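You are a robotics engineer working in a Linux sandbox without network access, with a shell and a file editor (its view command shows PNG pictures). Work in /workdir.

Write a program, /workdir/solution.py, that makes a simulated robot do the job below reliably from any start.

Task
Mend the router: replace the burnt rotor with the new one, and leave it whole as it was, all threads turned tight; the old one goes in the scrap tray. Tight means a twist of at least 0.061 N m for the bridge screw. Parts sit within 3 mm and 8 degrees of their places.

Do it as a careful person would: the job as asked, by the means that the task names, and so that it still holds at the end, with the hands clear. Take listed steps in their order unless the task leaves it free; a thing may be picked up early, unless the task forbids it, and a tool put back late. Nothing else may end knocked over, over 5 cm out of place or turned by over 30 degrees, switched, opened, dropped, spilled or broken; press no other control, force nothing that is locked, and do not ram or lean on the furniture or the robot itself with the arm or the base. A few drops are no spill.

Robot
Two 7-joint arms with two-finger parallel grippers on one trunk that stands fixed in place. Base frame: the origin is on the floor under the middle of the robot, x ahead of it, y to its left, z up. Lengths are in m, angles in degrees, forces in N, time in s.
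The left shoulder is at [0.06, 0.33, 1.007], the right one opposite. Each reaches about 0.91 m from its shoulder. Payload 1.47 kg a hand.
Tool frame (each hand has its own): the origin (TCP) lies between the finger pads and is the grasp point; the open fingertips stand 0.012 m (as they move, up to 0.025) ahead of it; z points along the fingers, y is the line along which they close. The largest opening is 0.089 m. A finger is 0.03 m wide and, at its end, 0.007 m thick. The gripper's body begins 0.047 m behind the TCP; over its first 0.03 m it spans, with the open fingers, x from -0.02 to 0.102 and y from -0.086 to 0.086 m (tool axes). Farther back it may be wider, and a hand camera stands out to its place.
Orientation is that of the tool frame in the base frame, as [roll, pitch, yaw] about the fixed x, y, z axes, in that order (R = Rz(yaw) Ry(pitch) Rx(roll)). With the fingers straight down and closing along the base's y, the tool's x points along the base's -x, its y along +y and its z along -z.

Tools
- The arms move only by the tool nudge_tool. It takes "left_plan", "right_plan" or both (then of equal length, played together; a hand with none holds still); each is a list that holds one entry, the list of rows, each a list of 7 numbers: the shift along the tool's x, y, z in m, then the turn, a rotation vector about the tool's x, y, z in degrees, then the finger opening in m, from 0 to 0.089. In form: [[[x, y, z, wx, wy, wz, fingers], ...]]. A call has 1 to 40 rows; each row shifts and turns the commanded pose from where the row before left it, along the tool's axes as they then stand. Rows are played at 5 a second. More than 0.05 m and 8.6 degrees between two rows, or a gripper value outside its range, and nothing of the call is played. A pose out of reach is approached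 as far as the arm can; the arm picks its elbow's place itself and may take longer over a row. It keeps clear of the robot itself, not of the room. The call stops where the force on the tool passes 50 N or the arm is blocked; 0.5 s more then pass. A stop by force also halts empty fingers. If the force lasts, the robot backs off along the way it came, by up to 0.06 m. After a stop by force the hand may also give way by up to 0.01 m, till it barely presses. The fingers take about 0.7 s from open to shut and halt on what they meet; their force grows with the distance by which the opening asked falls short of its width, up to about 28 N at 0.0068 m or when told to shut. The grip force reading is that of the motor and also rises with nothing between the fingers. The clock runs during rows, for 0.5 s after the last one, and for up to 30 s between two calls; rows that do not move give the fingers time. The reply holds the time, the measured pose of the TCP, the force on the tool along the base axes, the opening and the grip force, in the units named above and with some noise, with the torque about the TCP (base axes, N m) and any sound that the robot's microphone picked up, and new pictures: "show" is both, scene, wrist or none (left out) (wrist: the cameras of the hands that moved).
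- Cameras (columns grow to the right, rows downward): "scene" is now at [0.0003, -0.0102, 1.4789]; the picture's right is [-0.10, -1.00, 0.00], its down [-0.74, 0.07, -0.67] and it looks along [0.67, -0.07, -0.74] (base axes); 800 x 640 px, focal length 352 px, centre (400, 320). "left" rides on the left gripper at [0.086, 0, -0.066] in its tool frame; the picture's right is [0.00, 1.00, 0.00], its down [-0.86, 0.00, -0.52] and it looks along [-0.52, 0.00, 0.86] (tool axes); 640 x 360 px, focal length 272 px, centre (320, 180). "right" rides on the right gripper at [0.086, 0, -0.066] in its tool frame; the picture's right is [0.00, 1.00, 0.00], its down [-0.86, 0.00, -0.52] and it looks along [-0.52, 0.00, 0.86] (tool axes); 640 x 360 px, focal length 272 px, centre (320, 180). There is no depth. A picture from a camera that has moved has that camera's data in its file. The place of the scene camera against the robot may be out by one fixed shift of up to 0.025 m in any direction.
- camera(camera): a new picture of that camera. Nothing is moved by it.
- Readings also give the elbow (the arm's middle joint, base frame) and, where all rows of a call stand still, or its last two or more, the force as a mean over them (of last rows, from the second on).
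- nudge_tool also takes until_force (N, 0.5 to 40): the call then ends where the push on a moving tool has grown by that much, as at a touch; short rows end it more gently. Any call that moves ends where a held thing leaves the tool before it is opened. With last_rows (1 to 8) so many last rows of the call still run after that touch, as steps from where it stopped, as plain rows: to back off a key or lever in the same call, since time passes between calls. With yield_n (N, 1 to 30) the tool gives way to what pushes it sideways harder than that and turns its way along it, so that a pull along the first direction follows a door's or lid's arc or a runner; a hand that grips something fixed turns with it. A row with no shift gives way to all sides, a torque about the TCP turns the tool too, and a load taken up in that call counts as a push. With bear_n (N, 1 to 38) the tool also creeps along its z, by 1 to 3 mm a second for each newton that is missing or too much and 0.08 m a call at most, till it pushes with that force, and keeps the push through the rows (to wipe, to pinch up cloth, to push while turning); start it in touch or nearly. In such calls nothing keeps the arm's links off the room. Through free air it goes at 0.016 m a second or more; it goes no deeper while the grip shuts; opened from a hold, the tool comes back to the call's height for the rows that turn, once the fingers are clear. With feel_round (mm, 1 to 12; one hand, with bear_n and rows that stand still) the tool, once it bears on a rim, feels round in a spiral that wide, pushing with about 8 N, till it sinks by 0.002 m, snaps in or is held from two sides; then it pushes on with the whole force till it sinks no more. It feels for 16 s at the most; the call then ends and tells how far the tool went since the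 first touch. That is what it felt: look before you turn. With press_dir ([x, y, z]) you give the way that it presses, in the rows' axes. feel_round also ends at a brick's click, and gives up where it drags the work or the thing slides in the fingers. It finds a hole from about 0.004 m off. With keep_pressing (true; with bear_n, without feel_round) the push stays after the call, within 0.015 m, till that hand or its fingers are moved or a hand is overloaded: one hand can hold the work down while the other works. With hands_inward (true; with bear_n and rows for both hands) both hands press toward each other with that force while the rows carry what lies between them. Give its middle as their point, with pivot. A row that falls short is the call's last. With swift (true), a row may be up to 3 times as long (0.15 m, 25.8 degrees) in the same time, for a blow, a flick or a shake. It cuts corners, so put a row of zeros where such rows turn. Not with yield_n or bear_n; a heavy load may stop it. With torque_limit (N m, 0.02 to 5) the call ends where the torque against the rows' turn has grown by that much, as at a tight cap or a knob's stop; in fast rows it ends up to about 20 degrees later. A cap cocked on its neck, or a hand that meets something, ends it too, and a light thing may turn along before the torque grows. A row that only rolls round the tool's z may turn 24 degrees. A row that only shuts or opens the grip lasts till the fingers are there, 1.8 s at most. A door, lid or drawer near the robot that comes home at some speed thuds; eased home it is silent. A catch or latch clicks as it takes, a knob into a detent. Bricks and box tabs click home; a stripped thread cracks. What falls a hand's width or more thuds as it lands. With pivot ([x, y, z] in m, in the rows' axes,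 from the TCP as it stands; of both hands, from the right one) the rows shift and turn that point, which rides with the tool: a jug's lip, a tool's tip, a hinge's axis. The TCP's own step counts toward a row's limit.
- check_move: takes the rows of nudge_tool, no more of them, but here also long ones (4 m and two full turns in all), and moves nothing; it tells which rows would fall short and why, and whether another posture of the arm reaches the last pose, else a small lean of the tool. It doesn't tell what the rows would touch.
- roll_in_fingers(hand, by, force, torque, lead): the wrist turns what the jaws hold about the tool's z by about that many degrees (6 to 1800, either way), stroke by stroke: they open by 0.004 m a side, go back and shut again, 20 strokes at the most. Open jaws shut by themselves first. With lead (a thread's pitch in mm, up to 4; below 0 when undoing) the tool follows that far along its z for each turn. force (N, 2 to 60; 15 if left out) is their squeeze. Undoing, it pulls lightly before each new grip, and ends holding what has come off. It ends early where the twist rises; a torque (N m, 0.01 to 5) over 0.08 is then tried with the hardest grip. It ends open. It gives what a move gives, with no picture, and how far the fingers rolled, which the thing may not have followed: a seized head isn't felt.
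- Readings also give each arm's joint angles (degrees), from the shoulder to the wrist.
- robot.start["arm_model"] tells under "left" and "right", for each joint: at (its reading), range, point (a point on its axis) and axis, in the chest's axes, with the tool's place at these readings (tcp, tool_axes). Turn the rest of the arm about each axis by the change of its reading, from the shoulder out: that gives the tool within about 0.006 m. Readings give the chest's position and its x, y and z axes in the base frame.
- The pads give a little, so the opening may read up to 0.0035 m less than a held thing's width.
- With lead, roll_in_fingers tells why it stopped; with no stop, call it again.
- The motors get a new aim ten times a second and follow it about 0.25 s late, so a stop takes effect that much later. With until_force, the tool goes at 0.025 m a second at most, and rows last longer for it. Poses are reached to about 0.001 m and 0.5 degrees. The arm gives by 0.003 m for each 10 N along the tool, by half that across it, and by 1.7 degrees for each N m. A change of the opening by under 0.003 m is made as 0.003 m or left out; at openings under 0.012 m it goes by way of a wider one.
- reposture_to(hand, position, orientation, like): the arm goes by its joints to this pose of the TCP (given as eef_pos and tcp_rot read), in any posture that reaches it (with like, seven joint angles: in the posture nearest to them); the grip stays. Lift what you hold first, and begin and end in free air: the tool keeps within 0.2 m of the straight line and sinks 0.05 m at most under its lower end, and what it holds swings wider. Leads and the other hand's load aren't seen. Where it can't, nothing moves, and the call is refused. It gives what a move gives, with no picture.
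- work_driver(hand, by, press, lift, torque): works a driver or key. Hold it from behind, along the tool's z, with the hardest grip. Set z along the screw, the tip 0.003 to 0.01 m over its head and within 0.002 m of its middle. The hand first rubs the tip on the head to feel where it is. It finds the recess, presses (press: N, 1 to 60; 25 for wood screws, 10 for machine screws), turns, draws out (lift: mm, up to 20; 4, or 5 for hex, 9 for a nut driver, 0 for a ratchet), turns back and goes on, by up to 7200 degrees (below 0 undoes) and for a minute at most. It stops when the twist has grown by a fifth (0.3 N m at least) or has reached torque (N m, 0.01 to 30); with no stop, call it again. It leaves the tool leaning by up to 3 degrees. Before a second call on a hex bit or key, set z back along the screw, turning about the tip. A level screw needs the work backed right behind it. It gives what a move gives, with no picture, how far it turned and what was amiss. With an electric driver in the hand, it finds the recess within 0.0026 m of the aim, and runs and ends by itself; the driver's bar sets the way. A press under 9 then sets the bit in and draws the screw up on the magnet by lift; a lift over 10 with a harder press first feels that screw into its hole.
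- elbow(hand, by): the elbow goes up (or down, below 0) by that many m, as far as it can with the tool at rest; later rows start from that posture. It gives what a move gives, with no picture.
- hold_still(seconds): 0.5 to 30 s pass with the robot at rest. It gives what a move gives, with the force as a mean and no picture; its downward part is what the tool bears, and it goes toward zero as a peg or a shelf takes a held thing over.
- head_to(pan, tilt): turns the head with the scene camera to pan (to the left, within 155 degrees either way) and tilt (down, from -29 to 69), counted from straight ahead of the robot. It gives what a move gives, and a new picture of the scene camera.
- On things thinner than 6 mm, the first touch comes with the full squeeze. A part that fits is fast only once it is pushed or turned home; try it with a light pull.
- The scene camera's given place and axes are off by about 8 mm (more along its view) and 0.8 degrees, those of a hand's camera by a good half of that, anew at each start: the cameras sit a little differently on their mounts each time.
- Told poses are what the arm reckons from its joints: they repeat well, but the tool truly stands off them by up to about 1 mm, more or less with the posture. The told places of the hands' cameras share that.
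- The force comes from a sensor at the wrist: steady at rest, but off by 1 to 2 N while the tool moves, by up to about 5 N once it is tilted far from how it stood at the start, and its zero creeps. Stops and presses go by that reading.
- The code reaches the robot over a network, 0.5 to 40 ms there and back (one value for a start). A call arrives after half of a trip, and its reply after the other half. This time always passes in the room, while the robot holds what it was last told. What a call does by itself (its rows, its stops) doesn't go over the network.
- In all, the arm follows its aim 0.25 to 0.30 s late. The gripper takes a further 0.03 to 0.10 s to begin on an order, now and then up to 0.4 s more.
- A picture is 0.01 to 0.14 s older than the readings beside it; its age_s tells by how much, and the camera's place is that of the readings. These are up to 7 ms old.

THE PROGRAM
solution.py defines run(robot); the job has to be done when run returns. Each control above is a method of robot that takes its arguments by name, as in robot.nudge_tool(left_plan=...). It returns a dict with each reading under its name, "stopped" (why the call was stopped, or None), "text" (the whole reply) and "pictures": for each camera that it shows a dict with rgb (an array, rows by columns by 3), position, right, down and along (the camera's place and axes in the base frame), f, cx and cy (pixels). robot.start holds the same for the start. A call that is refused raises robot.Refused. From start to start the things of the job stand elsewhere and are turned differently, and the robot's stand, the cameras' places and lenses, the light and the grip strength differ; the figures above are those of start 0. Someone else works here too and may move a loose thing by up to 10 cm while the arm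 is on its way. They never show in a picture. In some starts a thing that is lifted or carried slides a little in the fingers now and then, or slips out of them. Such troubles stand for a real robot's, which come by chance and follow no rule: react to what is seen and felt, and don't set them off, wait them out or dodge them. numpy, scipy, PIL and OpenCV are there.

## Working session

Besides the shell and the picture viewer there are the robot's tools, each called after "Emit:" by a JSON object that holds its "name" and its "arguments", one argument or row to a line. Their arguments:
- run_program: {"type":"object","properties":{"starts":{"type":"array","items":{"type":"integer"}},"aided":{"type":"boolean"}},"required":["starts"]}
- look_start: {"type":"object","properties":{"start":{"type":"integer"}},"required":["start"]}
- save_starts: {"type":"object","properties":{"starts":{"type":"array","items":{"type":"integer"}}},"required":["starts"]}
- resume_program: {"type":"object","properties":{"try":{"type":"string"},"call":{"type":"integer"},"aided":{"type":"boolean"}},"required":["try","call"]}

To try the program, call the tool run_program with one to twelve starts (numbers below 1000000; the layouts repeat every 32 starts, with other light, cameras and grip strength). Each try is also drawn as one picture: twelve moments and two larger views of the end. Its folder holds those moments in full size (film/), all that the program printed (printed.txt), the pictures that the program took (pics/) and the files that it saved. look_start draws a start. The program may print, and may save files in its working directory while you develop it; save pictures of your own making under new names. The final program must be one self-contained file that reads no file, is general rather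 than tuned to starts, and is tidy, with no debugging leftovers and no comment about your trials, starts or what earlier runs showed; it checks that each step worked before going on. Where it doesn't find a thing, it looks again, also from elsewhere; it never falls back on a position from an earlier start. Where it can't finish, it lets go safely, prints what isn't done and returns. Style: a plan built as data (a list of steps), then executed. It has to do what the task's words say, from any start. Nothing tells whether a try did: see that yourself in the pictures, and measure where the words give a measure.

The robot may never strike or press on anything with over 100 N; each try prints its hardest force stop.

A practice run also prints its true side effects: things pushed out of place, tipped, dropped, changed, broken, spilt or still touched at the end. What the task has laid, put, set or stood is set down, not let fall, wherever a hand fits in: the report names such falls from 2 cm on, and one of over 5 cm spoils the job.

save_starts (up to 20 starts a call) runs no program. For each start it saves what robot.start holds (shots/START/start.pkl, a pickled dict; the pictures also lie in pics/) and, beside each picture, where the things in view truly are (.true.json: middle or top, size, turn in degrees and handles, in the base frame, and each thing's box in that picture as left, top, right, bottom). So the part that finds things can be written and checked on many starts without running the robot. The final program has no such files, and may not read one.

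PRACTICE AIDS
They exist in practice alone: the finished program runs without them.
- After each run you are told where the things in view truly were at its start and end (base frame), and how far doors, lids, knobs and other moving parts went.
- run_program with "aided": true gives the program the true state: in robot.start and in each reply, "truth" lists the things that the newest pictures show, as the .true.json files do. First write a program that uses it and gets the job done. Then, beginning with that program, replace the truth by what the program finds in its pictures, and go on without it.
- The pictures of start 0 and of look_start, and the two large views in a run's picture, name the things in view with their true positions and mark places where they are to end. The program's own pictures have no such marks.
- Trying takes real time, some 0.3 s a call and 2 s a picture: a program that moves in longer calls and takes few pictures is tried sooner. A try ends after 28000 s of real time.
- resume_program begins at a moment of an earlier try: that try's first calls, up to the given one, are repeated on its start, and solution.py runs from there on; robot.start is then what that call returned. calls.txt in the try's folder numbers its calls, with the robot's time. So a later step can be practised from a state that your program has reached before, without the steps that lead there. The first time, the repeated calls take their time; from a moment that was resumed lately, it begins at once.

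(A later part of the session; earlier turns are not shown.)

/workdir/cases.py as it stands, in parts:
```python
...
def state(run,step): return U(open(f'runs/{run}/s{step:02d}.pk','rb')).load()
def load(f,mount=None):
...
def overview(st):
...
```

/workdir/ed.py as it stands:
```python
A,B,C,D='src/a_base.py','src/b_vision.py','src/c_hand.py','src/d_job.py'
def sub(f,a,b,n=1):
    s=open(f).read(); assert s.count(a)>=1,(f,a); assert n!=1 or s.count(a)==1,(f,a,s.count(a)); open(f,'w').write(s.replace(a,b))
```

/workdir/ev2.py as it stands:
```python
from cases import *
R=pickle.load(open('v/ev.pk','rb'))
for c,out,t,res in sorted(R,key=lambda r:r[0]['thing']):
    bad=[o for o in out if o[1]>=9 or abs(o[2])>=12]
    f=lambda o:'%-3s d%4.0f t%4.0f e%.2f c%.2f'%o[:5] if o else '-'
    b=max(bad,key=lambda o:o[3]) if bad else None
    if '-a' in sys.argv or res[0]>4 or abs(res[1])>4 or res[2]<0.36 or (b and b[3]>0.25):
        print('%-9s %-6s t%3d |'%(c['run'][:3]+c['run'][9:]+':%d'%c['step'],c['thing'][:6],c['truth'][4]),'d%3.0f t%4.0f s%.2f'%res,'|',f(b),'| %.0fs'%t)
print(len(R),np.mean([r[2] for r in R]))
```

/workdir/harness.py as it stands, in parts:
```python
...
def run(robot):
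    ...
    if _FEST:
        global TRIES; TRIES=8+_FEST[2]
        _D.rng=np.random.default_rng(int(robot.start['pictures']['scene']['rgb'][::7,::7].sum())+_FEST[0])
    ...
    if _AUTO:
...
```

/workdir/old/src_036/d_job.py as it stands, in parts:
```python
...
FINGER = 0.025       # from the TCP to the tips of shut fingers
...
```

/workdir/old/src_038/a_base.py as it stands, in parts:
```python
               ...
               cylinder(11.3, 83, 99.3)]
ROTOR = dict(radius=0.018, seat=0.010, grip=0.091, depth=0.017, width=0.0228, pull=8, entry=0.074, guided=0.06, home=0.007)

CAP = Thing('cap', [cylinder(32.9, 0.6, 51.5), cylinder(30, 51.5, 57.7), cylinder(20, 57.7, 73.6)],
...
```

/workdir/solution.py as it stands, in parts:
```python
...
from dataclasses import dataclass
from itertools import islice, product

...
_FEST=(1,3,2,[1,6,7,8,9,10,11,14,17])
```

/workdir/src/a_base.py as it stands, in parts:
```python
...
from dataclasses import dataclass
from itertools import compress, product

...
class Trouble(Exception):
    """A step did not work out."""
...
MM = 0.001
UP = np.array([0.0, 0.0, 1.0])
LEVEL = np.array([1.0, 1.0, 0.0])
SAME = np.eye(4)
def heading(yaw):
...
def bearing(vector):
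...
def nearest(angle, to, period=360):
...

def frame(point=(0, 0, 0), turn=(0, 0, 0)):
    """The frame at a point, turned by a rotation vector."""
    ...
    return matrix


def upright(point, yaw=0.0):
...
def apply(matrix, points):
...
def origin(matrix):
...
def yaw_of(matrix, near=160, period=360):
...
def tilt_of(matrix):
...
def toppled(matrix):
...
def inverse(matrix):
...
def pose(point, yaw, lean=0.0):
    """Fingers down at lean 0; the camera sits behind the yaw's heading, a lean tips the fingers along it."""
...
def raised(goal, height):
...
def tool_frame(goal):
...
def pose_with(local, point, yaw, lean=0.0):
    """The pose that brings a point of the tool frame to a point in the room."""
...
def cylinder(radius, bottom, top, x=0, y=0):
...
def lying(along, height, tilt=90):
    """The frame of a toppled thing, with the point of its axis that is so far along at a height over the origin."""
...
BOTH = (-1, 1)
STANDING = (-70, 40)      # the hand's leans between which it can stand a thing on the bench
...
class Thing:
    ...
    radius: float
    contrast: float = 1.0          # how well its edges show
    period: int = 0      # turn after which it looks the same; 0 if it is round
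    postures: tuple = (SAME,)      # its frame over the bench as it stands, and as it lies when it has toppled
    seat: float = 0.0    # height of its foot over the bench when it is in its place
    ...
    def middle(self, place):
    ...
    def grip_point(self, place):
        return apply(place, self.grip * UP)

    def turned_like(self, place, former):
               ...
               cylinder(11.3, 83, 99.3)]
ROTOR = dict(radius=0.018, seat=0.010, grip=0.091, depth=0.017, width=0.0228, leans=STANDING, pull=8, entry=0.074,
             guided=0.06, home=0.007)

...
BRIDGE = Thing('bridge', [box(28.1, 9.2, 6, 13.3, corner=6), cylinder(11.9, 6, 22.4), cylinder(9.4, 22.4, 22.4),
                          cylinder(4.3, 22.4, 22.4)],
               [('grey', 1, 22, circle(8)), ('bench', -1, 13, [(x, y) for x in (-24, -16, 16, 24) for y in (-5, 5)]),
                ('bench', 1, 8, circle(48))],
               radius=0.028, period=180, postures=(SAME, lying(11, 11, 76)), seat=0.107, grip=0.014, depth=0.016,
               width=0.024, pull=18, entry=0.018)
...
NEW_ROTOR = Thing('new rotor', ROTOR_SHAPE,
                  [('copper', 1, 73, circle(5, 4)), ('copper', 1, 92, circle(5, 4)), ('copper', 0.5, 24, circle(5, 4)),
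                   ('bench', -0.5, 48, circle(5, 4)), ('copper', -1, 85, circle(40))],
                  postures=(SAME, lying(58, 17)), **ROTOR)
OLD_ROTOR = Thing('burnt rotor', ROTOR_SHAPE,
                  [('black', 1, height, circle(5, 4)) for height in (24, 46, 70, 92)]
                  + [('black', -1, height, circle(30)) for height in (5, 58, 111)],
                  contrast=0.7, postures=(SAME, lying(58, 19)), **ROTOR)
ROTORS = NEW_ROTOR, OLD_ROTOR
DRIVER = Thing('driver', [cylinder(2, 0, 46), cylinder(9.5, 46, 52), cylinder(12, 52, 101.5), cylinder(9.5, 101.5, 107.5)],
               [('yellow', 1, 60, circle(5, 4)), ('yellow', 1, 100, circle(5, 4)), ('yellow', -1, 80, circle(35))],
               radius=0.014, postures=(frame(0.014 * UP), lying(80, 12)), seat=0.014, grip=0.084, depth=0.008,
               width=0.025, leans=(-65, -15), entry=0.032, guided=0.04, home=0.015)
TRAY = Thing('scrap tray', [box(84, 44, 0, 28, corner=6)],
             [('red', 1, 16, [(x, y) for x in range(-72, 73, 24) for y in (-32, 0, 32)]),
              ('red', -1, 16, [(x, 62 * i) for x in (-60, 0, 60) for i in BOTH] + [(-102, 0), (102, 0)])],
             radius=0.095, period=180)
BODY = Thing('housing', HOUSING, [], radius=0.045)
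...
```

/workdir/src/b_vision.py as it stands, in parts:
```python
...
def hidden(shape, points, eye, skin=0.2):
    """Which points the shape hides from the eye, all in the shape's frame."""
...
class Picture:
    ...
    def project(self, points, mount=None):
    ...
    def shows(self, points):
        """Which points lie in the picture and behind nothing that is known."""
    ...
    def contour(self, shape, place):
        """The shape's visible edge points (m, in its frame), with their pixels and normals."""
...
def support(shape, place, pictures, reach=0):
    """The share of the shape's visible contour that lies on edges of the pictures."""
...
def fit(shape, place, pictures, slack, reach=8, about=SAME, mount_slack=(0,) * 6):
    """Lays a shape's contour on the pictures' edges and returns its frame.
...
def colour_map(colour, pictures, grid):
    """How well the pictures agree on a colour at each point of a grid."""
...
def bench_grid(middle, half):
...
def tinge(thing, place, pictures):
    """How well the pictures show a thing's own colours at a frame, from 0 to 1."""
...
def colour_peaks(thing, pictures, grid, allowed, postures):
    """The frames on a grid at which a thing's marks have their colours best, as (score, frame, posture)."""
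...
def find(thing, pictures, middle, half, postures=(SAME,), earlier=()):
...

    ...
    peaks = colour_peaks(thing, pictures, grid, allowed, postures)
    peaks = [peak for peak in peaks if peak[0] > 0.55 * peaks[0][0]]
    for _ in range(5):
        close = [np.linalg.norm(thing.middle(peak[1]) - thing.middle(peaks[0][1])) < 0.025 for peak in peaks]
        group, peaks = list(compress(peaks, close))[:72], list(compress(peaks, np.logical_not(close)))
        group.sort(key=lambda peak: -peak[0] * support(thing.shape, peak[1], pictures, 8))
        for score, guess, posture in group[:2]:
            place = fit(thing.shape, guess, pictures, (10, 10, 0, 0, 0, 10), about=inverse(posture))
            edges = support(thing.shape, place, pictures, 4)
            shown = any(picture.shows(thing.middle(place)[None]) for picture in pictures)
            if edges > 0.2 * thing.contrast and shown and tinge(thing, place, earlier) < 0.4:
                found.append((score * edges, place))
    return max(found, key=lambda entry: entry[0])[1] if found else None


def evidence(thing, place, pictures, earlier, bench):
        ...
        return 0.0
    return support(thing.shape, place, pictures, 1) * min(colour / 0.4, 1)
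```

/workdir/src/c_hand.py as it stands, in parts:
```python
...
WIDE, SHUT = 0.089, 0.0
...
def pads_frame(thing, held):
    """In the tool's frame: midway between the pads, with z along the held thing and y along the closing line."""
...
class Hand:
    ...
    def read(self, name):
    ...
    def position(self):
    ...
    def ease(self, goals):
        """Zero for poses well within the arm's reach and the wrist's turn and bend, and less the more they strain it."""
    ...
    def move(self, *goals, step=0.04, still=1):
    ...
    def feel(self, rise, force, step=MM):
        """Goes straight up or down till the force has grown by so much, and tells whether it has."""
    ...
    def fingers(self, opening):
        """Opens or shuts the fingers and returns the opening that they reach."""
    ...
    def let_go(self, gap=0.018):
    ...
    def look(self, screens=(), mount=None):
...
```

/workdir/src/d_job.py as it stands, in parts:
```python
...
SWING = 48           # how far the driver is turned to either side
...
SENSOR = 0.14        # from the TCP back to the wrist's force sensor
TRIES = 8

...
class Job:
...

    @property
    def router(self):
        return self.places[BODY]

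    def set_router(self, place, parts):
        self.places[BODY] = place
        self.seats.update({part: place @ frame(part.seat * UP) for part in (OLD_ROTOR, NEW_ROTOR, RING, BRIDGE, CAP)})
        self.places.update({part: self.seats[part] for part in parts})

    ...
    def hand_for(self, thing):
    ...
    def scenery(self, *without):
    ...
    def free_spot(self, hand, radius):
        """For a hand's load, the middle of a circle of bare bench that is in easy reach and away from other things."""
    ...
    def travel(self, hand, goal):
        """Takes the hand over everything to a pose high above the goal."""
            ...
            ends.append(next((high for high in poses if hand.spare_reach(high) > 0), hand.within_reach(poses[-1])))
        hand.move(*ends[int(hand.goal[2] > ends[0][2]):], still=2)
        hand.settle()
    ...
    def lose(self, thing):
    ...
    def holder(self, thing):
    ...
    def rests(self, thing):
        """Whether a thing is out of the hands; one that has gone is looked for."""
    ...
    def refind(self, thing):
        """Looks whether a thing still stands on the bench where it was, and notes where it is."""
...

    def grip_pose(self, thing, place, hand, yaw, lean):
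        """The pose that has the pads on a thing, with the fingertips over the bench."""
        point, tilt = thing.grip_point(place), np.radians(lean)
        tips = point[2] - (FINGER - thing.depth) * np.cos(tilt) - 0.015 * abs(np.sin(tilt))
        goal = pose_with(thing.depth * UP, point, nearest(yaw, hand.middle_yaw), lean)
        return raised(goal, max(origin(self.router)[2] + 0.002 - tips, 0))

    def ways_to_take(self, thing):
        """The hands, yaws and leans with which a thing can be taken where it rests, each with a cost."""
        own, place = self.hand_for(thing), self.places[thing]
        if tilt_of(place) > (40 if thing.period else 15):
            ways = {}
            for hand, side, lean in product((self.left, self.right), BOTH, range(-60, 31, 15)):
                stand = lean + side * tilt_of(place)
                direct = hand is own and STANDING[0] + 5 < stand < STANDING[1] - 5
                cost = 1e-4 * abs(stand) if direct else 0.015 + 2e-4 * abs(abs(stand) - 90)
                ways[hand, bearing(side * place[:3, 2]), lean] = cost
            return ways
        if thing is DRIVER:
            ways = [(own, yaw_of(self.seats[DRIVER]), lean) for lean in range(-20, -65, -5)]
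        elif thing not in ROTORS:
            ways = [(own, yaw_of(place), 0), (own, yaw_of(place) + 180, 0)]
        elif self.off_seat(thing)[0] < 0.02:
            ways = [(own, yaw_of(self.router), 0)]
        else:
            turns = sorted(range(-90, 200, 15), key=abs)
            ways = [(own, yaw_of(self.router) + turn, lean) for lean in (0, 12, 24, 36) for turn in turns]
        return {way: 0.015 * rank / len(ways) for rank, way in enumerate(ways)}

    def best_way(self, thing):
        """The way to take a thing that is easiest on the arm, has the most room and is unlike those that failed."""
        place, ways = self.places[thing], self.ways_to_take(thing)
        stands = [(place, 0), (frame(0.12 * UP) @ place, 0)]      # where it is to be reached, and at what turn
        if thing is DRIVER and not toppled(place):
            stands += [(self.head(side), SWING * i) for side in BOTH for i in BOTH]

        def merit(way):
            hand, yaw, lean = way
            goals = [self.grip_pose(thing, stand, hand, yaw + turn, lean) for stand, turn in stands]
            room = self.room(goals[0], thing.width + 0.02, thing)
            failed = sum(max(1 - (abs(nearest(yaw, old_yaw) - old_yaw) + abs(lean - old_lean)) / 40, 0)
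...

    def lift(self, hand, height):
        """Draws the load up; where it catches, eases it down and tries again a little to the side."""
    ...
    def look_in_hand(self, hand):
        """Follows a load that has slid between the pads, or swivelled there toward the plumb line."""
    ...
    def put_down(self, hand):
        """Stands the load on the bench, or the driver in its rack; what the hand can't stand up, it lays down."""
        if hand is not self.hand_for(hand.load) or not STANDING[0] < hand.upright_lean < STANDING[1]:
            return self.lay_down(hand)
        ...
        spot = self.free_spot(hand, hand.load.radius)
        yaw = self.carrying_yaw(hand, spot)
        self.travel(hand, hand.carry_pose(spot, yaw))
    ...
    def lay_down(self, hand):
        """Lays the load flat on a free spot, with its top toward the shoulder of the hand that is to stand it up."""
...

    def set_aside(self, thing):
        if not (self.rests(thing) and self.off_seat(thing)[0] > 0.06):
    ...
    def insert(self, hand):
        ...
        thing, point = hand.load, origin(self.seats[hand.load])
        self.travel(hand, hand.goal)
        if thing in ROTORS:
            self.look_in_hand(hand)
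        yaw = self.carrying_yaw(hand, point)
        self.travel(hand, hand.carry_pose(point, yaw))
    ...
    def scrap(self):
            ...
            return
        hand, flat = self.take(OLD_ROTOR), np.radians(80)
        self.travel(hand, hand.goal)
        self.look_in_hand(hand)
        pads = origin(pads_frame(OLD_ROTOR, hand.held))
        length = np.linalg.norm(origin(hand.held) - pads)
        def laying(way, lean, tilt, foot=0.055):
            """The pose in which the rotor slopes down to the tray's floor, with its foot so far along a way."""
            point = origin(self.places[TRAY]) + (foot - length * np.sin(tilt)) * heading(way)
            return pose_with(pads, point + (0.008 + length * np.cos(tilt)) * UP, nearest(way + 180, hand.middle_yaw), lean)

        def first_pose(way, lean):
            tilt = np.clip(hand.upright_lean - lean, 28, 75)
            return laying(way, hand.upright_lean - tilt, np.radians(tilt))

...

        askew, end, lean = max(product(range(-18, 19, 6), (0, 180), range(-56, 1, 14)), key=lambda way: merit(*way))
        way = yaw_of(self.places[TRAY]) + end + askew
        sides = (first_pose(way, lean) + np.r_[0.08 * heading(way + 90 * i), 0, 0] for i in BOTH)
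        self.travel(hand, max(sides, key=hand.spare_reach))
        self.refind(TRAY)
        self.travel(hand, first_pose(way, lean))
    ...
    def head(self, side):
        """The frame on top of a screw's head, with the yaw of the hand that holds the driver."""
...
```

View /workdir/v/a.jpg

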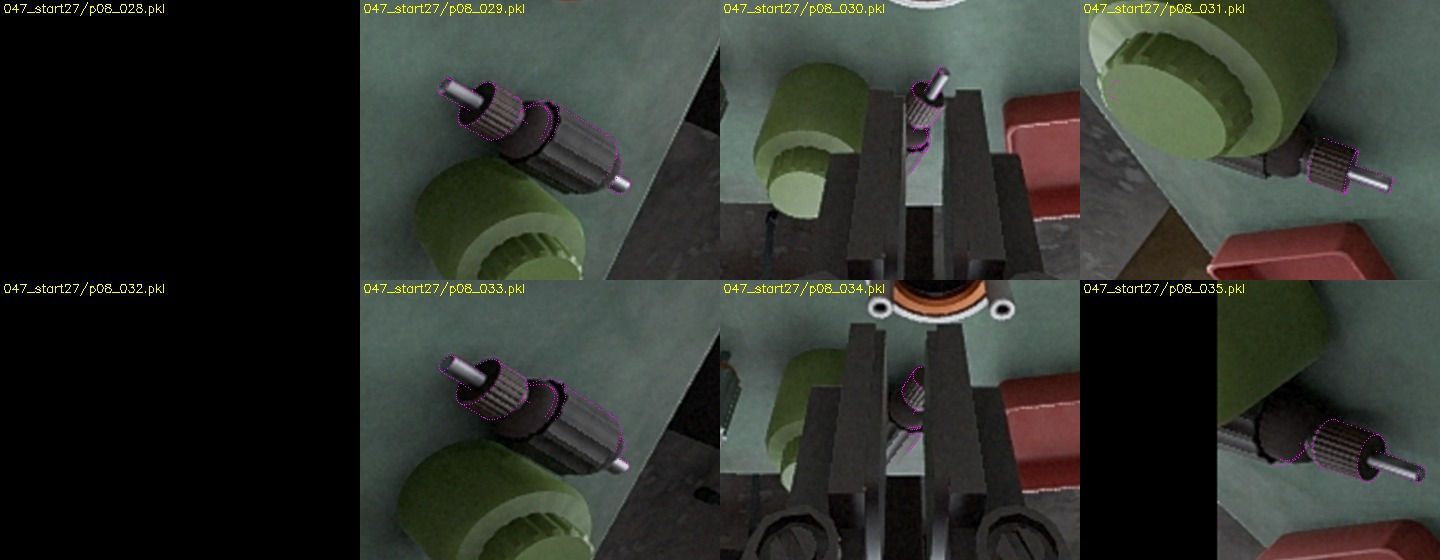

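```bash
cd /workdir && cat > e1.py <<'E'
from ed import *
sub(B,'''    peaks = [peak for peak in peaks if peak[0] > 0.55 * peaks[0][0]]
    for _ in range(5):
        close = [np.linalg.norm(thing.middle(peak[1]) - thing.middle(peaks[0][1])) < 0.025 for peak in peaks]
        group, peaks = list(compress(peaks, close))[:72], list(compress(peaks, np.logical_not(close)))
        group.sort(key=lambda peak: -peak[0] * support(thing.shape, peak[1], pictures, 8))
        for score, guess, posture in group[:2]:
            place = fit(thing.shape, guess, pictures, (10, 10, 0, 0, 0, 10), about=inverse(posture))
            edges = support(thing.shape, place, pictures, 4)
            shown = any(picture.shows(thing.middle(place)[None]) for picture in pictures)
            if edges > 0.2 * thing.contrast and shown and tinge(thing, place, earlier) < 0.4:
                found.append((score * edges, place))
''','''    fresh = (peak for peak in peaks if peak[0] > 0.55 * peaks[0][0] and tinge(thing, peak[1], earlier) < 0.4)
    ranked = sorted(islice(fresh, 360), key=lambda peak: -peak[0] * support(thing.shape, peak[1], pictures, 8))
    for score, guess, posture in ranked[:10]:
        place = fit(thing.shape, guess, pictures, (10, 10, 0, 0, 0, 10), about=inverse(posture))
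        edges = support(thing.shape, place, pictures, 4)
        if edges > 0.2 * thing.contrast and any(picture.shows(thing.middle(place)[None]) for picture in pictures):
            found.append((score * edges, place))
''')
sub(A,'from itertools import compress, product','from itertools import islice, product')
sub(B,'return support(thing.shape, place, pictures, 1) * min(colour / 0.4, 1)','return support(thing.shape, place, pictures, 1) * min(colour / 0.4, 1) ** 2')
E
python e1.py && cp v/ev.pk v/ev_old.pk && python ev2.py > v/ev_old.txt; cat v/ev_old.txt; OMP_NUM_THREADS=1 timeout 570 python ev.py; echo; python ev2.py
```

```text
04716:7   brush  t 24 | d  1 t   2 s0.48 | 2   d   6 t -24 e0.29 c0.61 | 30s
04725:7   brush  t 13 | d  1 t   0 s0.67 | 0   d   7 t -13 e0.50 c0.83 | 5s
04725:10  brush  t 13 | d  1 t   0 s0.70 | 0   d   7 t -13 e0.53 c0.81 | 5s
04621:8   burnt  t  1 | d  1 t   0 s0.46 | 10  d  46 t  24 e0.27 c0.56 | 33s
04720:8   burnt  t 90 | d  2 t   0 s0.44 | 9   d 304 t -86 e0.31 c0.31 | 17s
04720:8   burnt  t 90 | d1179 t -90 s0.17 | 8   d1158 t -82 e0.20 c0.35 | 15s
04723:8   burnt  t 90 | d  1 t   0 s0.35 | 1   d 161 t -90 e0.12 c0.24 | 16s
04727:8   burnt  t 90 | d219 t   0 s0.14 | 3   d 222 t -68 e0.16 c0.34 | 28s
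04727:8   burnt  t 90 | d 31 t   0 s0.20 | 1   d  31 t   0 e0.20 c0.51 | 28s
04727:8   burnt  t 90 | d175 t -90 s0.08 | 6   d 175 t -88 e0.08 c0.21 | 17s
04727:8   burnt  t 90 | d175 t -90 s0.14 | 0   d 175 t -90 e0.14 c0.26 | 16s
04616:1   cap    t124 | d 14 t -34 s0.24 | 9   d  15 t -33 e0.29 c0.83 | 31s
03848:14  driver t 91 | d  3 t  -1 s0.34 | 7   d 246 t -88 e0.00 c0.00 | 11s
04116:14  driver t 91 | d216 t -91 s0.00 | 4   d 226 t -89 e0.03 c0.13 | 9s
04117:9   new ro t 90 | d  6 t   0 s0.39 | 1   d 328 t -90 e0.06 c0.16 | 14s
04118:9   new ro t 90 | d  1 t   0 s0.35 | 1   d 156 t -90 e0.05 c0.09 | 15s
54 18.390880054897732

04716:7   brush  t 24 | d  1 t   1 s0.47 | 10  d   2 t -18 e0.34 c0.56 | 31s
04725:7   brush  t 13 | d  1 t   0 s0.67 | 0   d   7 t -13 e0.50 c0.83 | 6s
04725:10  brush  t 13 | d  1 t   0 s0.70 | 0   d   7 t -13 e0.54 c0.81 | 6s
04621:8   burnt  t  1 | d  1 t   0 s0.46 | 11  d  46 t  19 e0.28 c0.50 | 35s
04720:8   burnt  t 90 | d1158 t -82 s0.12 | 11  d1158 t -82 e0.17 c0.35 | 15s
04723:8   burnt  t 90 | d  1 t   0 s0.35 | 1   d 161 t -90 e0.07 c0.24 | 16s
04727:8   burnt  t 90 | d 23 t   0 s0.12 | 5   d  20 t   8 e0.15 c0.67 | 34s
04727:8   burnt  t 90 | d  3 t  -1 s0.23 | 6   d  50 t -88 e0.13 c0.62 | 32s
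04727:8   burnt  t 90 | d 28 t   0 s0.16 | 4   d  25 t   1 e0.18 c0.47 | 18s
04727:8   burnt  t 90 | d248 t   0 s0.14 | 0   d 248 t   0 e0.14 c0.88 | 15s
04616:1   cap    t124 | d  5 t   0 s0.28 | 9   d  15 t -33 e0.29 c0.83 | 30s
03848:14  driver t 91 | d  3 t  -1 s0.34 | 7   d 246 t -88 e0.00 c0.00 | 10s
04116:14  driver t 91 | d216 t -91 s0.00 | 4   d 226 t -89 e0.01 c0.13 | 9s
04117:9   new ro t 90 | d  6 t   0 s0.39 | 1   d 328 t -90 e0.02 c0.16 | 14s
04118:9   new ro t 90 | d  1 t  -1 s0.27 | 1   d 156 t -90 e0.01 c0.09 | 14s
54 18.97778422744186
```

```bash
cd /workdir && cat > t1.py <<'E'
from cases import *
R=pickle.load(open('v/ev_old.pk','rb')); D={}
for c,out,t,res in R:
    g=[o for o in out if o[1]<5 and abs(o[2])<6]
    if g: D.setdefault(c['thing'],[]).append(round(max(o[4] for o in g),2))
for k,v in D.items(): print(k,sorted(map(float,v)))
E
python t1.py; cat > t2.py <<'E'
from cases import *
run='047_start27'; st=state(run,8); th=OLD_ROTOR
for grp in (range(28,32),range(32,36)):
    P=[load(f'runs/{run}/p08_{i:03d}.pkl') for i in grp]; ov=overview(st); s1=state(run,1)
    for p in ov: p.screens=p.screens+[([cylinder(20,0,120)],s1['places'][t]) for t in(NEW_ROTOR,DRIVER)]+[(TRAY.shape,s1["places"][TRAY])]
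    point=origin(P[1].d['tool'])*LEVEL+origin(st['places'][BODY])*UP
    grid=bench_grid(point,0.4); allowed=np.abs(grid-point).max(2)<=0.3
    bench = (colour_map('bench', [*P, *ov], grid) > 0.35).astype(np.uint8)
    allowed &= cv2.morphologyEx(bench, cv2.MORPH_CLOSE, np.ones((41, 41))) > 0
    pk=colour_peaks(th,P,grid,allowed,[th.postures[1]])
    pk=[p for p in pk if p[0]>0.55*pk[0][0]]; n=len(pk); pk=[p for p in pk if tinge(th,p[1],ov)<0.4]; print(n,len(pk))
    rows=[(p[0]*support(th.shape,p[1],P,8),p[0],support(th.shape,p[1],P,14),np.round(th.middle(p[1])[:2],3),round(yaw_of(p[1])),sum(len(q.contour(th.shape,p[1])[0]) for q in P)) for p in pk[:360]]
    rows.sort(key=lambda r:-r[0])
    for i,r in enumerate(rows):
        if i<8 or np.linalg.norm(r[3]-(0.484,0.03))<0.012 and abs(r[4]-73)<12: print(i,'%.3f %.2f %.2f'%r[:3],*r[3:])
E
OMP_NUM_THREADS=1 python t2.py
```

```text
bridge [0.89]
driver [0.75, 0.76, 0.77, 0.78, 0.88]
new rotor [0.33, 0.38, 0.45, 0.49, 0.52, 0.57, 0.6, 0.66, 0.71, 0.79, 0.8, 0.83, 0.85, 0.86]
brush ring [0.66, 0.78, 0.82, 0.83, 0.84, 0.86, 0.86, 0.87, 0.88, 0.9]
burnt rotor [0.87, 0.87, 0.92, 0.92, 0.94, 0.94, 0.95, 0.96, 0.96, 0.96, 0.96, 0.96, 0.97, 0.97]
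cap [0.84, 0.84]
scrap tray [0.96]
195 129
0 0.163 0.50 0.36 [0.486 0.021] 75 638
1 0.117 0.49 0.29 [0.489 0.025] 68 613
2 0.102 0.50 0.20 [0.483 0.022] 255 631
3 0.086 0.57 0.15 [0.507 0.022] 270 770
4 0.078 0.48 0.18 [0.483 0.026] 248 597
5 0.073 0.43 0.18 [0.368 0.284] 15 773
6 0.070 0.48 0.16 [0.503 0.026] 278 756
7 0.070 0.57 0.13 [0.51  0.022] 90 904
131 82
0 0.186 0.45 0.41 [0.488 0.025] 75 571
1 0.143 0.48 0.30 [0.488 0.025] 82 588
2 0.107 0.44 0.25 [0.485 0.025] 255 555
3 0.084 0.54 0.19 [0.508 0.021] 90 801
4 0.079 0.41 0.33 [0.484 0.021] 68 607
5 0.078 0.47 0.18 [0.485 0.021] 262 608
6 0.077 0.52 0.16 [0.509 0.025] 278 700
7 0.072 0.46 0.18 [0.512 0.021] 82 779
```

```bash
cd /workdir && cat >> t2.py <<'E'
    g=max(pk,key=lambda p:p[0]*support(th.shape,p[1],P,8))
    pl=fit(th.shape,g[1],P,(10,10,0,0,0,10),about=inverse(g[2]))
    print('fit',th.middle(pl),support(th.shape,pl,P,4),[q.shows(th.middle(pl)[None]) for q in P],[q.project(th.middle(pl)[None]) for q in P])
    for shape,place in P[1].screens: print(len(shape),origin(place),hidden(shape,apply(inverse(place),th.middle(pl)[None])/MM,apply(inverse(place),P[1].eye)/MM))
E
sed -i 's/        if i<8 or.*/        pass/' t2.py; OMP_NUM_THREADS=1 python t2.py
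```

```text
195 129
fit [0.485 0.032 0.758] 0.47952349734650496 [array([False]), array([False]), array([False]), array([False])] [array([[ 347.92 , -158.661]]), array([[480.914, 128.885]]), array([[307.473, 239.343]]), array([[149.83 ,  97.845]])]
2 [0.648 0.046 0.953] [False]
11 [0.649 0.044 0.739] [False]
5 [0.505 0.154 0.741] [False]
4 [ 0.732 -0.164  0.755] [False]
2 [ 0.732 -0.164  0.741] [False]
3 [0.488 0.061 0.741] [ True]
4 [0.429 0.212 0.739] [False]
4 [0.561 0.232 0.739] [False]
131 82
fit [0.484 0.032 0.758] 0.4999368146208981 [array([False]), array([False]), array([False]), array([False])] [array([[ 520.105, -950.154]]), array([[527.394, 116.594]]), array([[316.988, 262.655]]), array([[23.23 , 70.892]])]
2 [0.686 0.065 0.954] [False]
11 [0.649 0.044 0.739] [False]
5 [0.505 0.154 0.741] [False]
4 [ 0.732 -0.164  0.755] [False]
2 [ 0.732 -0.164  0.741] [False]
3 [0.488 0.061 0.741] [ True]
4 [0.429 0.212 0.739] [False]
4 [0.561 0.232 0.739] [False]
```

```bash
cd /workdir && cat > e1.py <<'E'
from ed import *
sub(B,'''        if edges > 0.2 * thing.contrast and any(picture.shows(thing.middle(place)[None]) for picture in pictures):
''','''        if edges > 0.2 * thing.contrast and tinge(thing, place, pictures) > thing.vivid / 2:
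''')
sub(B,'min(colour / 0.4, 1) ** 2','min(colour / thing.vivid, 1)')
sub(A,'''    contrast: float = 1.0          # how well its edges show
''','''    contrast: float = 1.0          # how well its edges show
    vivid: float = 0.55            # how well its colours show
''')
sub(A,"postures=(SAME, lying(58, 17)), **ROTOR)","vivid=0.35, postures=(SAME, lying(58, 17)), **ROTOR)")
sub(A,"contrast=0.7, postures=(SAME, lying(58, 19)), **ROTOR)","contrast=0.7, vivid=0.8, postures=(SAME, lying(58, 19)), leans=(-110, 110), **ROTOR)")
sub(A,"vivid=0.35, postures=(SAME, lying(58, 17)), **ROTOR)","vivid=0.35, postures=(SAME, lying(58, 17)), leans=STANDING, **ROTOR)")
sub(A,'''ROTOR = dict(radius=0.018, seat=0.010, grip=0.091, depth=0.017, width=0.0228, leans=STANDING, pull=8, entry=0.074,
             guided=0.06, home=0.007)''','''ROTOR = dict(radius=0.018, seat=0.010, grip=0.091, depth=0.017, width=0.0228, pull=8, entry=0.074, guided=0.06,
             home=0.007)''')
E
python e1.py; cat reg.py; OMP_NUM_THREADS=1 timeout 570 python ev.py; echo; python ev2.py
```

```text
import cases,sys
from cases import *
from multiprocessing import Pool
def tr(P,n):
    for p in P:
        for t in p.d['truth'] or []:
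            if t['name']==n and 'centre' in t: return np.array(t['centre'])
def one(run):
    out=[]; t0=time.time()
    if not os.path.exists(f'runs/{run}/s01.pk'): return run,out
    st=state(run,1); m=st['_hands']['left']['mount']; R=st['places'][BODY]
    P=[load(f,m.copy()) for f in sorted(glob.glob(f'runs/{run}/p00_*'))]
    r=find(ROUTER,[load(p.name) for p in P[:2]],(0.62,0.05,BENCH),0.25); out.append(('router',None if r is None else np.linalg.norm((origin(r)-origin(R))[:2])*1e3/3))
    for p in P: p.screens.append((ROUTER.shape,R))
    for th,n in((NEW_ROTOR,'new rotor'),(TRAY,'scrap tray'),(DRIVER,'hex screwdriver')):
        r=find(th,P,origin(R),0.36,th.postures[:1]); t=tr(P,n)
        if t is not None: out.append((n[:3],None if r is None else np.linalg.norm((th.middle(r)-t)[:2])*1e3))
    L=open(f'runs/{run}/log.txt').read().split('\n')
    for i,l in enumerate(L):
        if 'picture p08' in l and 'find burnt' in L[i+1] and any('scrap.move' in x for x in L[i-4:i]):
            p=load(f'runs/{run}/'+l.split()[-1]); t=tr([p],'burnt rotor'); c=tr([p],'scrap tray')
            if t is None or c is None: continue
            r=find(OLD_ROTOR,[p],c*LEVEL+origin(R)*UP,0.045,OLD_ROTOR.postures[1:]); out.append(('scrapped',None if r is None else np.linalg.norm((OLD_ROTOR.middle(r)-t)[:2])*1e3/3))
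    return run,out,time.time()-t0
if __name__=='__main__':
    runs=[r.split('/')[1] for r in sorted(glob.glob('runs/0*')) if int(r[5:8]) in map(int,sys.argv[1].split(','))]
    with Pool(2) as p: R=p.map(one,runs,1)
    for run,out,*t in R:
        bad=[(n,d and round(d,1)) for n,d in out if d is None or d>2.5]
        if bad: print(run,bad)
    print(len(R),sum(len(r[1]) for r in R),np.mean([r[2] for r in R if len(r)>2]))

04716:7   brush  t 24 | d  1 t   1 s0.47 | 10  d   2 t -18 e0.34 c0.56 | 31s
04725:7   brush  t 13 | d  1 t   0 s0.67 | 0   d   7 t -13 e0.50 c0.83 | 6s
04725:10  brush  t 13 | d  1 t   0 s0.70 | 0   d   7 t -13 e0.54 c0.81 | 6s
04621:8   burnt  t  1 | d  1 t   0 s0.46 | 11  d  46 t  19 e0.28 c0.50 | 35s
04720:8   burnt  t 90 | d1158 t -82 s0.12 | 11  d1158 t -82 e0.17 c0.35 | 15s
04723:8   burnt  t 90 | d  1 t   0 s0.35 | 1   d 161 t -90 e0.07 c0.24 | 16s
04727:8   burnt  t 90 | d 23 t   0 s0.12 | 5   d  20 t   8 e0.15 c0.67 | 34s
04727:8   burnt  t 90 | d  3 t  -1 s0.23 | 6   d  50 t -88 e0.13 c0.62 | 32s
04727:8   burnt  t 90 | d 28 t   0 s0.16 | 4   d  25 t   1 e0.18 c0.47 | 18s
04727:8   burnt  t 90 | d248 t   0 s0.14 | 0   d 248 t   0 e0.14 c0.88 | 15s
04616:1   cap    t124 | d  5 t   0 s0.28 | 9   d  15 t -33 e0.29 c0.83 | 30s
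03848:14  driver t 91 | d  3 t  -1 s0.34 | 7   d 246 t -88 e0.00 c0.00 | 10s
04116:14  driver t 91 | d216 t -91 s0.00 | 4   d 226 t -89 e0.01 c0.13 | 9s
04117:9   new ro t 90 | d  6 t   0 s0.39 | 1   d 328 t -90 e0.02 c0.16 | 14s
04118:9   new ro t 90 | d  1 t  -1 s0.27 | 1   d 156 t -90 e0.01 c0.09 | 14s
54 18.97778422744186
```

```bash
cd /workdir && (OMP_NUM_THREADS=1 nohup sh -c 'python ev.py; python ev2.py > v/ev_new.txt; python reg.py 38,41,46,47 > v/reg.txt 2>&1' >v/ev.log 2>&1 &) ; sleep 5; cp -r src src_tmp; grep -n "best_way\|ways_to_take\|\.width\|lay_down" src/*.py harness.py | cut -c1-150
```

```text
src/c_hand.py:49:        self.width = self.last_lean = 0.0              # the opening on the load, and the lean when it was last seen
src/c_hand.py:75:        return abs(self.read('opening') - self.width) < 0.004
src/d_job.py:251:    def ways_to_take(self, thing):
src/d_job.py:273:    def best_way(self, thing):
src/d_job.py:275:        place, ways = self.places[thing], self.ways_to_take(thing)
src/d_job.py:283:            room = self.room(goals[0], thing.width + 0.02, thing)
src/d_job.py:300:        hand, *way = self.best_way(thing)
src/d_job.py:302:        width = 2 * thing.radius if fallen and thing.period else thing.width
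src/d_job.py:315:            way = self.best_way(thing)[1:] if thing.period else way
src/d_job.py:336:        hand.width, hand.last_lean, hand.heard, hand.close_mount = hand.read('opening'), goal[4], '', hand.mount.copy()
src/d_job.py:398:            return self.lay_down(hand)
src/d_job.py:410:    def lay_down(self, hand):
harness.py:68:        hand.fingers(hand.width+0.008); hand.move(raised(hand.goal,-h*MM),step=0.005); hand.fingers(SHUT); hand.load=load; h=None
```

```bash
cd /workdir && rm -rf src_tmp && cat > e1.py <<'E'
from ed import *
s=open(D).read()
a=s.index('    def grip_pose(self'); b=s.index('    def lift(self')
s=s[:a]+'''    def grip_pose(self, thing, place, hand, yaw, lean):
        """The pose that has the pads on a thing, with the fingertips over the bench."""
        point, tilt = thing.grip_point(place), np.radians(lean)
        tips = point[2] - (FINGER - thing.depth) * np.cos(tilt) - 0.015 * abs(np.sin(tilt))
        goal = pose_with(thing.depth * UP, point, nearest(yaw, hand.middle_yaw), lean)
        return raised(goal, max(origin(self.router)[2] + 0.002 - tips, 0))

    def ways_when_standing(self, thing, place):
        """The hands, yaws and leans that take a standing thing, each with a cost; awkward ones only off its seat."""
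        seat, ways, awkward = self.seats[thing], [(yaw_of(place), 0), (yaw_of(place) + 180, 0)], []
        free = np.linalg.norm(origin(place - seat)[:2]) > 0.02
        if thing is DRIVER:
            ways = [(yaw_of(seat), lean) for lean in range(-20, -65, -5)]
        elif thing in ROTORS:
            turns = sorted(range(-90, 200, 15), key=abs)
            ways = [(yaw_of(seat) + turn, lean) for lean in (0, 12, 24, 36) for turn in turns][:None if free else 1]
        elif free:
            awkward = product(yaw_of(place) + np.arange(0, 360, 90 if thing is BRIDGE else 15), range(-30, 31, 15))
        costs = {(yaw, lean): 0.022 + 1e-4 * abs(lean) for yaw, lean in awkward}
        costs.update({way: 0.015 * rank / len(ways) for rank, way in enumerate(ways)})
        return {(self.hand_for(thing), *way): cost for way, cost in costs.items()}

    def ways_when_toppled(self, thing, place):
        """The same for a toppled thing; cheapest are the ways after which its own hand can stand it up."""
        costs = {}
        for hand, side, lean in product((self.left, self.right), BOTH, range(-60, 31, 15)):
            own, stand = hand is self.hand_for(thing), lean + side * tilt_of(place)
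            direct = own and thing is not OLD_ROTOR and STANDING[0] + 5 < stand < STANDING[1] - 5
            detour = (0.015 if own else 0.025) + 2e-4 * abs(abs(stand) - 90)
            costs[hand, bearing(side * place[:3, 2]), lean] = 1e-4 * abs(stand) if direct else detour
        return costs

    def best_way(self, thing, place):
        """The way to take a thing that is easy on the arm, has room and is unlike those that failed, with its merit."""
        fallen = tilt_of(place) > (40 if thing.period else 15)
        costs = (self.ways_when_toppled if fallen else self.ways_when_standing)(thing, place)
        stands = [(place, 0), (frame(0.12 * UP) @ place, 0)]      # where it is to be reached, and at what turn
        if thing is DRIVER and not fallen:
            stands += [(self.head(side), SWING * i) for side in BOTH for i in BOTH]

        def merit(hand, yaw, lean):
            goals = [self.grip_pose(thing, stand, hand, yaw + turn, lean) for stand, turn in stands]
            room = self.room(goals[0], thing.width_at(place, yaw) + 0.02, thing)
            failed = sum(max(1 - (abs(nearest(yaw, old_yaw) - old_yaw) + abs(lean - old_lean)) / 40, 0)
                         for old_hand, old_yaw, old_lean in self.fumbles if old_hand is hand)
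            return hand.ease(goals) + min(4 * room, room, 0.025) - 0.02 * failed

        return max(((way, merit(*way) - cost) for way, cost in costs.items()), key=lambda entry: entry[1])

    def take(self, thing):
        """Gets a thing from wherever it is into its hand, held so that it can be put in, and returns that hand."""
        for _ in range(4):
            hand = self.pick_up(thing) if self.rests(thing) else self.holder(thing)
            if thing in ROTORS:
                self.travel(hand, hand.goal)
                self.look_in_hand(hand)
            if hand is self.hand_for(thing) and hand.holds_well:
                return hand
            self.put_down(hand)
        raise Trouble(f'there is no good grip on the {thing.name}')

    def pick_up(self, thing):
        """Takes a thing up; one that stands on the bench is looked at on the way, as someone may have moved it."""
        first = self.places[thing]
        hand, yaw, lean = self.best_way(thing, first)[0]
        self.fumbles.append((hand, yaw, lean))

        def over(height):
            turn = yaw_of(self.places[thing], yaw_of(first)) - yaw_of(first)
            return raised(self.grip_pose(thing, self.places[thing], hand, yaw + turn, lean), height)

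        wide = thing.width_at(first, yaw) + 0.02
        hand.opening = min(wide + np.clip(2 * self.room(over(0), wide, thing), -0.01, 0), WIDE)
        heights = 0.03 + thing.height - thing.grip + np.arange(0, 0.1, 0.01)
        hover = max(heights, key=lambda height: min(self.room(over(height), wide, thing), 0.01))
        self.travel(hand, over(0))
        if hand is self.left and tilt_of(first) < 5 and (first - self.router)[2, 3] < 0.004:
            self.refind(thing)
            hand.move(over(hover + 0.003), still=2)
            self.refind(thing)
        hand.move(over(hover), still=2)
        self.grasp(hand, thing, over(0))
        self.fumbles.clear()
        self.lift(hand, max(thing.entry + 0.008, 0.05))
        return hand

    def grasp(self, hand, thing, goal):
        """Comes down round a thing and shuts the fingers on it; a picture then tells how it looks in the hand."""
        place = self.places[thing]
        self.lose(thing)
        if hand.feel(goal[2] - hand.goal[2], 3, 3 * MM):
            if hand.position[2] > goal[2] + 0.007:
                raise Trouble(f'the fingers met something on their way round the {thing.name}')
            hand.move(raised(hand.goal, 0.002))
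        if not thing.width - 0.003 < hand.fingers(SHUT) < 2 * thing.radius + 0.002:
            raise Trouble(f'the fingers did not get the {thing.name}')
        held = inverse(hand.tool) @ place
        pads = pads_frame(thing, held)
        local = inverse(pads) @ held
        hand.load, hand.held = thing, pads @ upright(origin(local) * UP, nearest(0, yaw_of(local), 15))
        hand.width, hand.last_lean, hand.heard, hand.close_mount = hand.read('opening'), goal[4], '', hand.mount.copy()
        if hand is self.left:
            picture = hand.look(self.scenery(thing), hand.close_mount)
            fit(thing.shape, hand.carried, [picture], (0,) * 6, mount_slack=(2, 2, 2, 0, 0, 0))

'''+s[b:]
a=s.index('    def lay_down(self'); b=s.index('    def set_aside(self')
s=s[:a]+'''    def lay_down(self, hand):
        """Lays the load flat on a free spot, turned so that it can be taken well from there."""
        thing = hand.load
        spot = self.free_spot(hand, max(thing.radius, thing.height / 2))
        lean = np.clip(hand.upright_lean - 90 * np.sign(hand.upright_lean), -60, 30)

        def merit(goal):
            afterwards = self.best_way(thing, tool_frame(goal) @ hand.held)[1]
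            return hand.ease([raised(goal, 0.1)]) + min(self.room(goal, hand.width + 0.02, thing), 0.01) + afterwards

        goal = max((pose_with(thing.middle(hand.held), spot + thing.radius * UP, hand.middle_yaw + turn, lean)
                    for turn in range(-160, 161, 20)), key=merit)
        self.travel(hand, goal)
        hand.move(raised(goal, hand.hang))
        if not hand.feel(-hand.hang - 0.025, 2.5, 2 * MM):
            raise Trouble(f'the {thing.name} did not meet the bench')
        self.traces[thing] = spot
        hand.let_go()
        hand.move(raised(hand.goal, 0.08), step=0.02)

'''+s[b:]
open(D,'w').write(s)
sub(D,'''        self.travel(hand, hand.goal)
        if thing in ROTORS:
            self.look_in_hand(hand)
        yaw = self.carrying_yaw''','''        yaw = self.carrying_yaw''')
sub(D,'''        hand, flat = self.take(OLD_ROTOR), np.radians(80)
        self.travel(hand, hand.goal)
        self.look_in_hand(hand)
        pads =''','''        hand, flat = self.take(OLD_ROTOR), np.radians(80)
        side, leans = (1, range(-56, 1, 14)) if hand.upright_lean > -25 else (-1, (0, 14))
        pads =''')
sub(D,'''            return pose_with(pads, point + (0.008 + length * np.cos(tilt)) * UP, nearest(way + 180, hand.middle_yaw), lean)
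''','''            yaw = nearest(way + 90 + 90 * side, hand.middle_yaw)
            return pose_with(pads, point + (0.008 + length * np.cos(tilt)) * UP, yaw, lean)
''')
sub(D,'''            tilt = np.clip(hand.upright_lean - lean, 28, 75)
            return laying(way, hand.upright_lean - tilt, np.radians(tilt))''','''            tilt = np.clip(side * (hand.upright_lean - lean), 28, 75)
            return laying(way, hand.upright_lean - side * tilt, np.radians(tilt))''')
sub(D,"(0, 180), range(-56, 1, 14)), key","(0, 180), leans), key")
sub(D,'''        sides = (first_pose(way, lean) + np.r_[0.08 * heading(way + 90 * i), 0, 0] for i in BOTH)
        self.travel(hand, max(sides, key=hand.spare_reach))
''','''        views = (pose(first_pose(way, lean)[:3] + 0.08 * heading(way + 90 * i), first_pose(way, lean)[3], -28) for i in BOTH)
        self.travel(hand, max(views, key=hand.spare_reach))
''')
sub(D,"hand.move(*ends[int(hand.goal[2] > ends[0][2]):], still=2)","hand.move(*ends[int(hand.goal[2] > ends[0][2]):], step=0.025 if hand.load else 0.04, still=2)")
sub(D,"TRIES = 8","TRIES = 12")
sub(A,'''        return apply(place, self.grip * UP)
''','''        return apply(place, (self.grip + 0.004 * toppled(place)) * UP)

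    def width_at(self, place, yaw):
        """How wide it is for fingers that come with this yaw."""
        askew = self.period and abs(heading(yaw + 90) @ place[:3, 1]) < 0.99
        return 2 * self.radius if askew else self.width
''')
sub(C,'''    @property
    def hang(self):''','''    @property
    def holds_well(self):
        """Whether the load is held as it has to be for its work."""
        square = not self.load.period or abs(self.held[1, 1]) > 0.98
        return square and abs(self.width - self.load.width) < 0.003 and within(self.upright_lean, self.load.leans)

    @property
    def hang(self):''')
sub(A,'''def frame(point=''','''def within(value, bounds, margin=0):
    return bounds[0] + margin < value < bounds[1] - margin


def frame(point=''')
sub(D,"STANDING[0] + 5 < stand < STANDING[1] - 5","within(stand, STANDING, 5)")
sub(D,"not STANDING[0] < hand.upright_lean < STANDING[1]","not within(hand.upright_lean, STANDING)")
sub('harness.py',"global TRIES; TRIES=8+_FEST[2]","global TRIES; TRIES=12+_FEST[2]")
E
python e1.py && python build.py 'fest=(1,3,2,[1,6,7,8,9,10,11,14,17])'; grep -n "foot, leans" src/d_job.py; cat v/ev_new.txt
```

```text
526:        foot, leans = point @ heading(way) + length * np.sin(tilt), np.linspace(hand.goal[4], lean, 36)cat: v/ev_new.txt: No such file or directory
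```

```bash
cd /workdir && cat > e1.py <<'E'
from ed import *
sub(D,"side, leans = (1, range(-56, 1, 14))","side, last_leans = (1, range(-56, 1, 14))")
sub(D,"(0, 180), leans), key","(0, 180), last_leans), key")
E
python e1.py && python build.py 'fest=(2,3,2,[1,6,7,8,9,10,11,14,17])'; sleep 420; cat v/ev_new.txt v/reg.txt v/ev.log
```

```text
04716:7   brush  t 24 | d  1 t   1 s0.47 | 7   d   2 t -18 e0.34 c0.56 | 36s
04725:7   brush  t 13 | d  1 t   0 s0.67 | 0   d   7 t -13 e0.50 c0.83 | 7s
04725:10  brush  t 13 | d  1 t   0 s0.70 | 0   d   7 t -13 e0.54 c0.81 | 7s
04720:8   burnt  t 90 | d1179 t -90 s0.09 | 8   d1158 t -82 e0.10 c0.35 | 17s
04723:8   burnt  t 90 | d  1 t   0 s0.35 | 5   d 141 t -87 e0.09 c0.23 | 19s
04616:1   cap    t124 | d  5 t   0 s0.28 | 9   d  15 t -33 e0.29 c0.83 | 28s
03848:14  driver t 91 | d  3 t  -1 s0.34 | 7   d 246 t -88 e0.00 c0.00 | 10s
04116:14  driver t 91 | d216 t -91 s0.00 | 4   d 226 t -89 e0.03 c0.13 | 9s
04117:9   new ro t 90 | d  6 t   0 s0.39 | 1   d 328 t -90 e0.07 c0.16 | 14s
54 20.185125275894446
```

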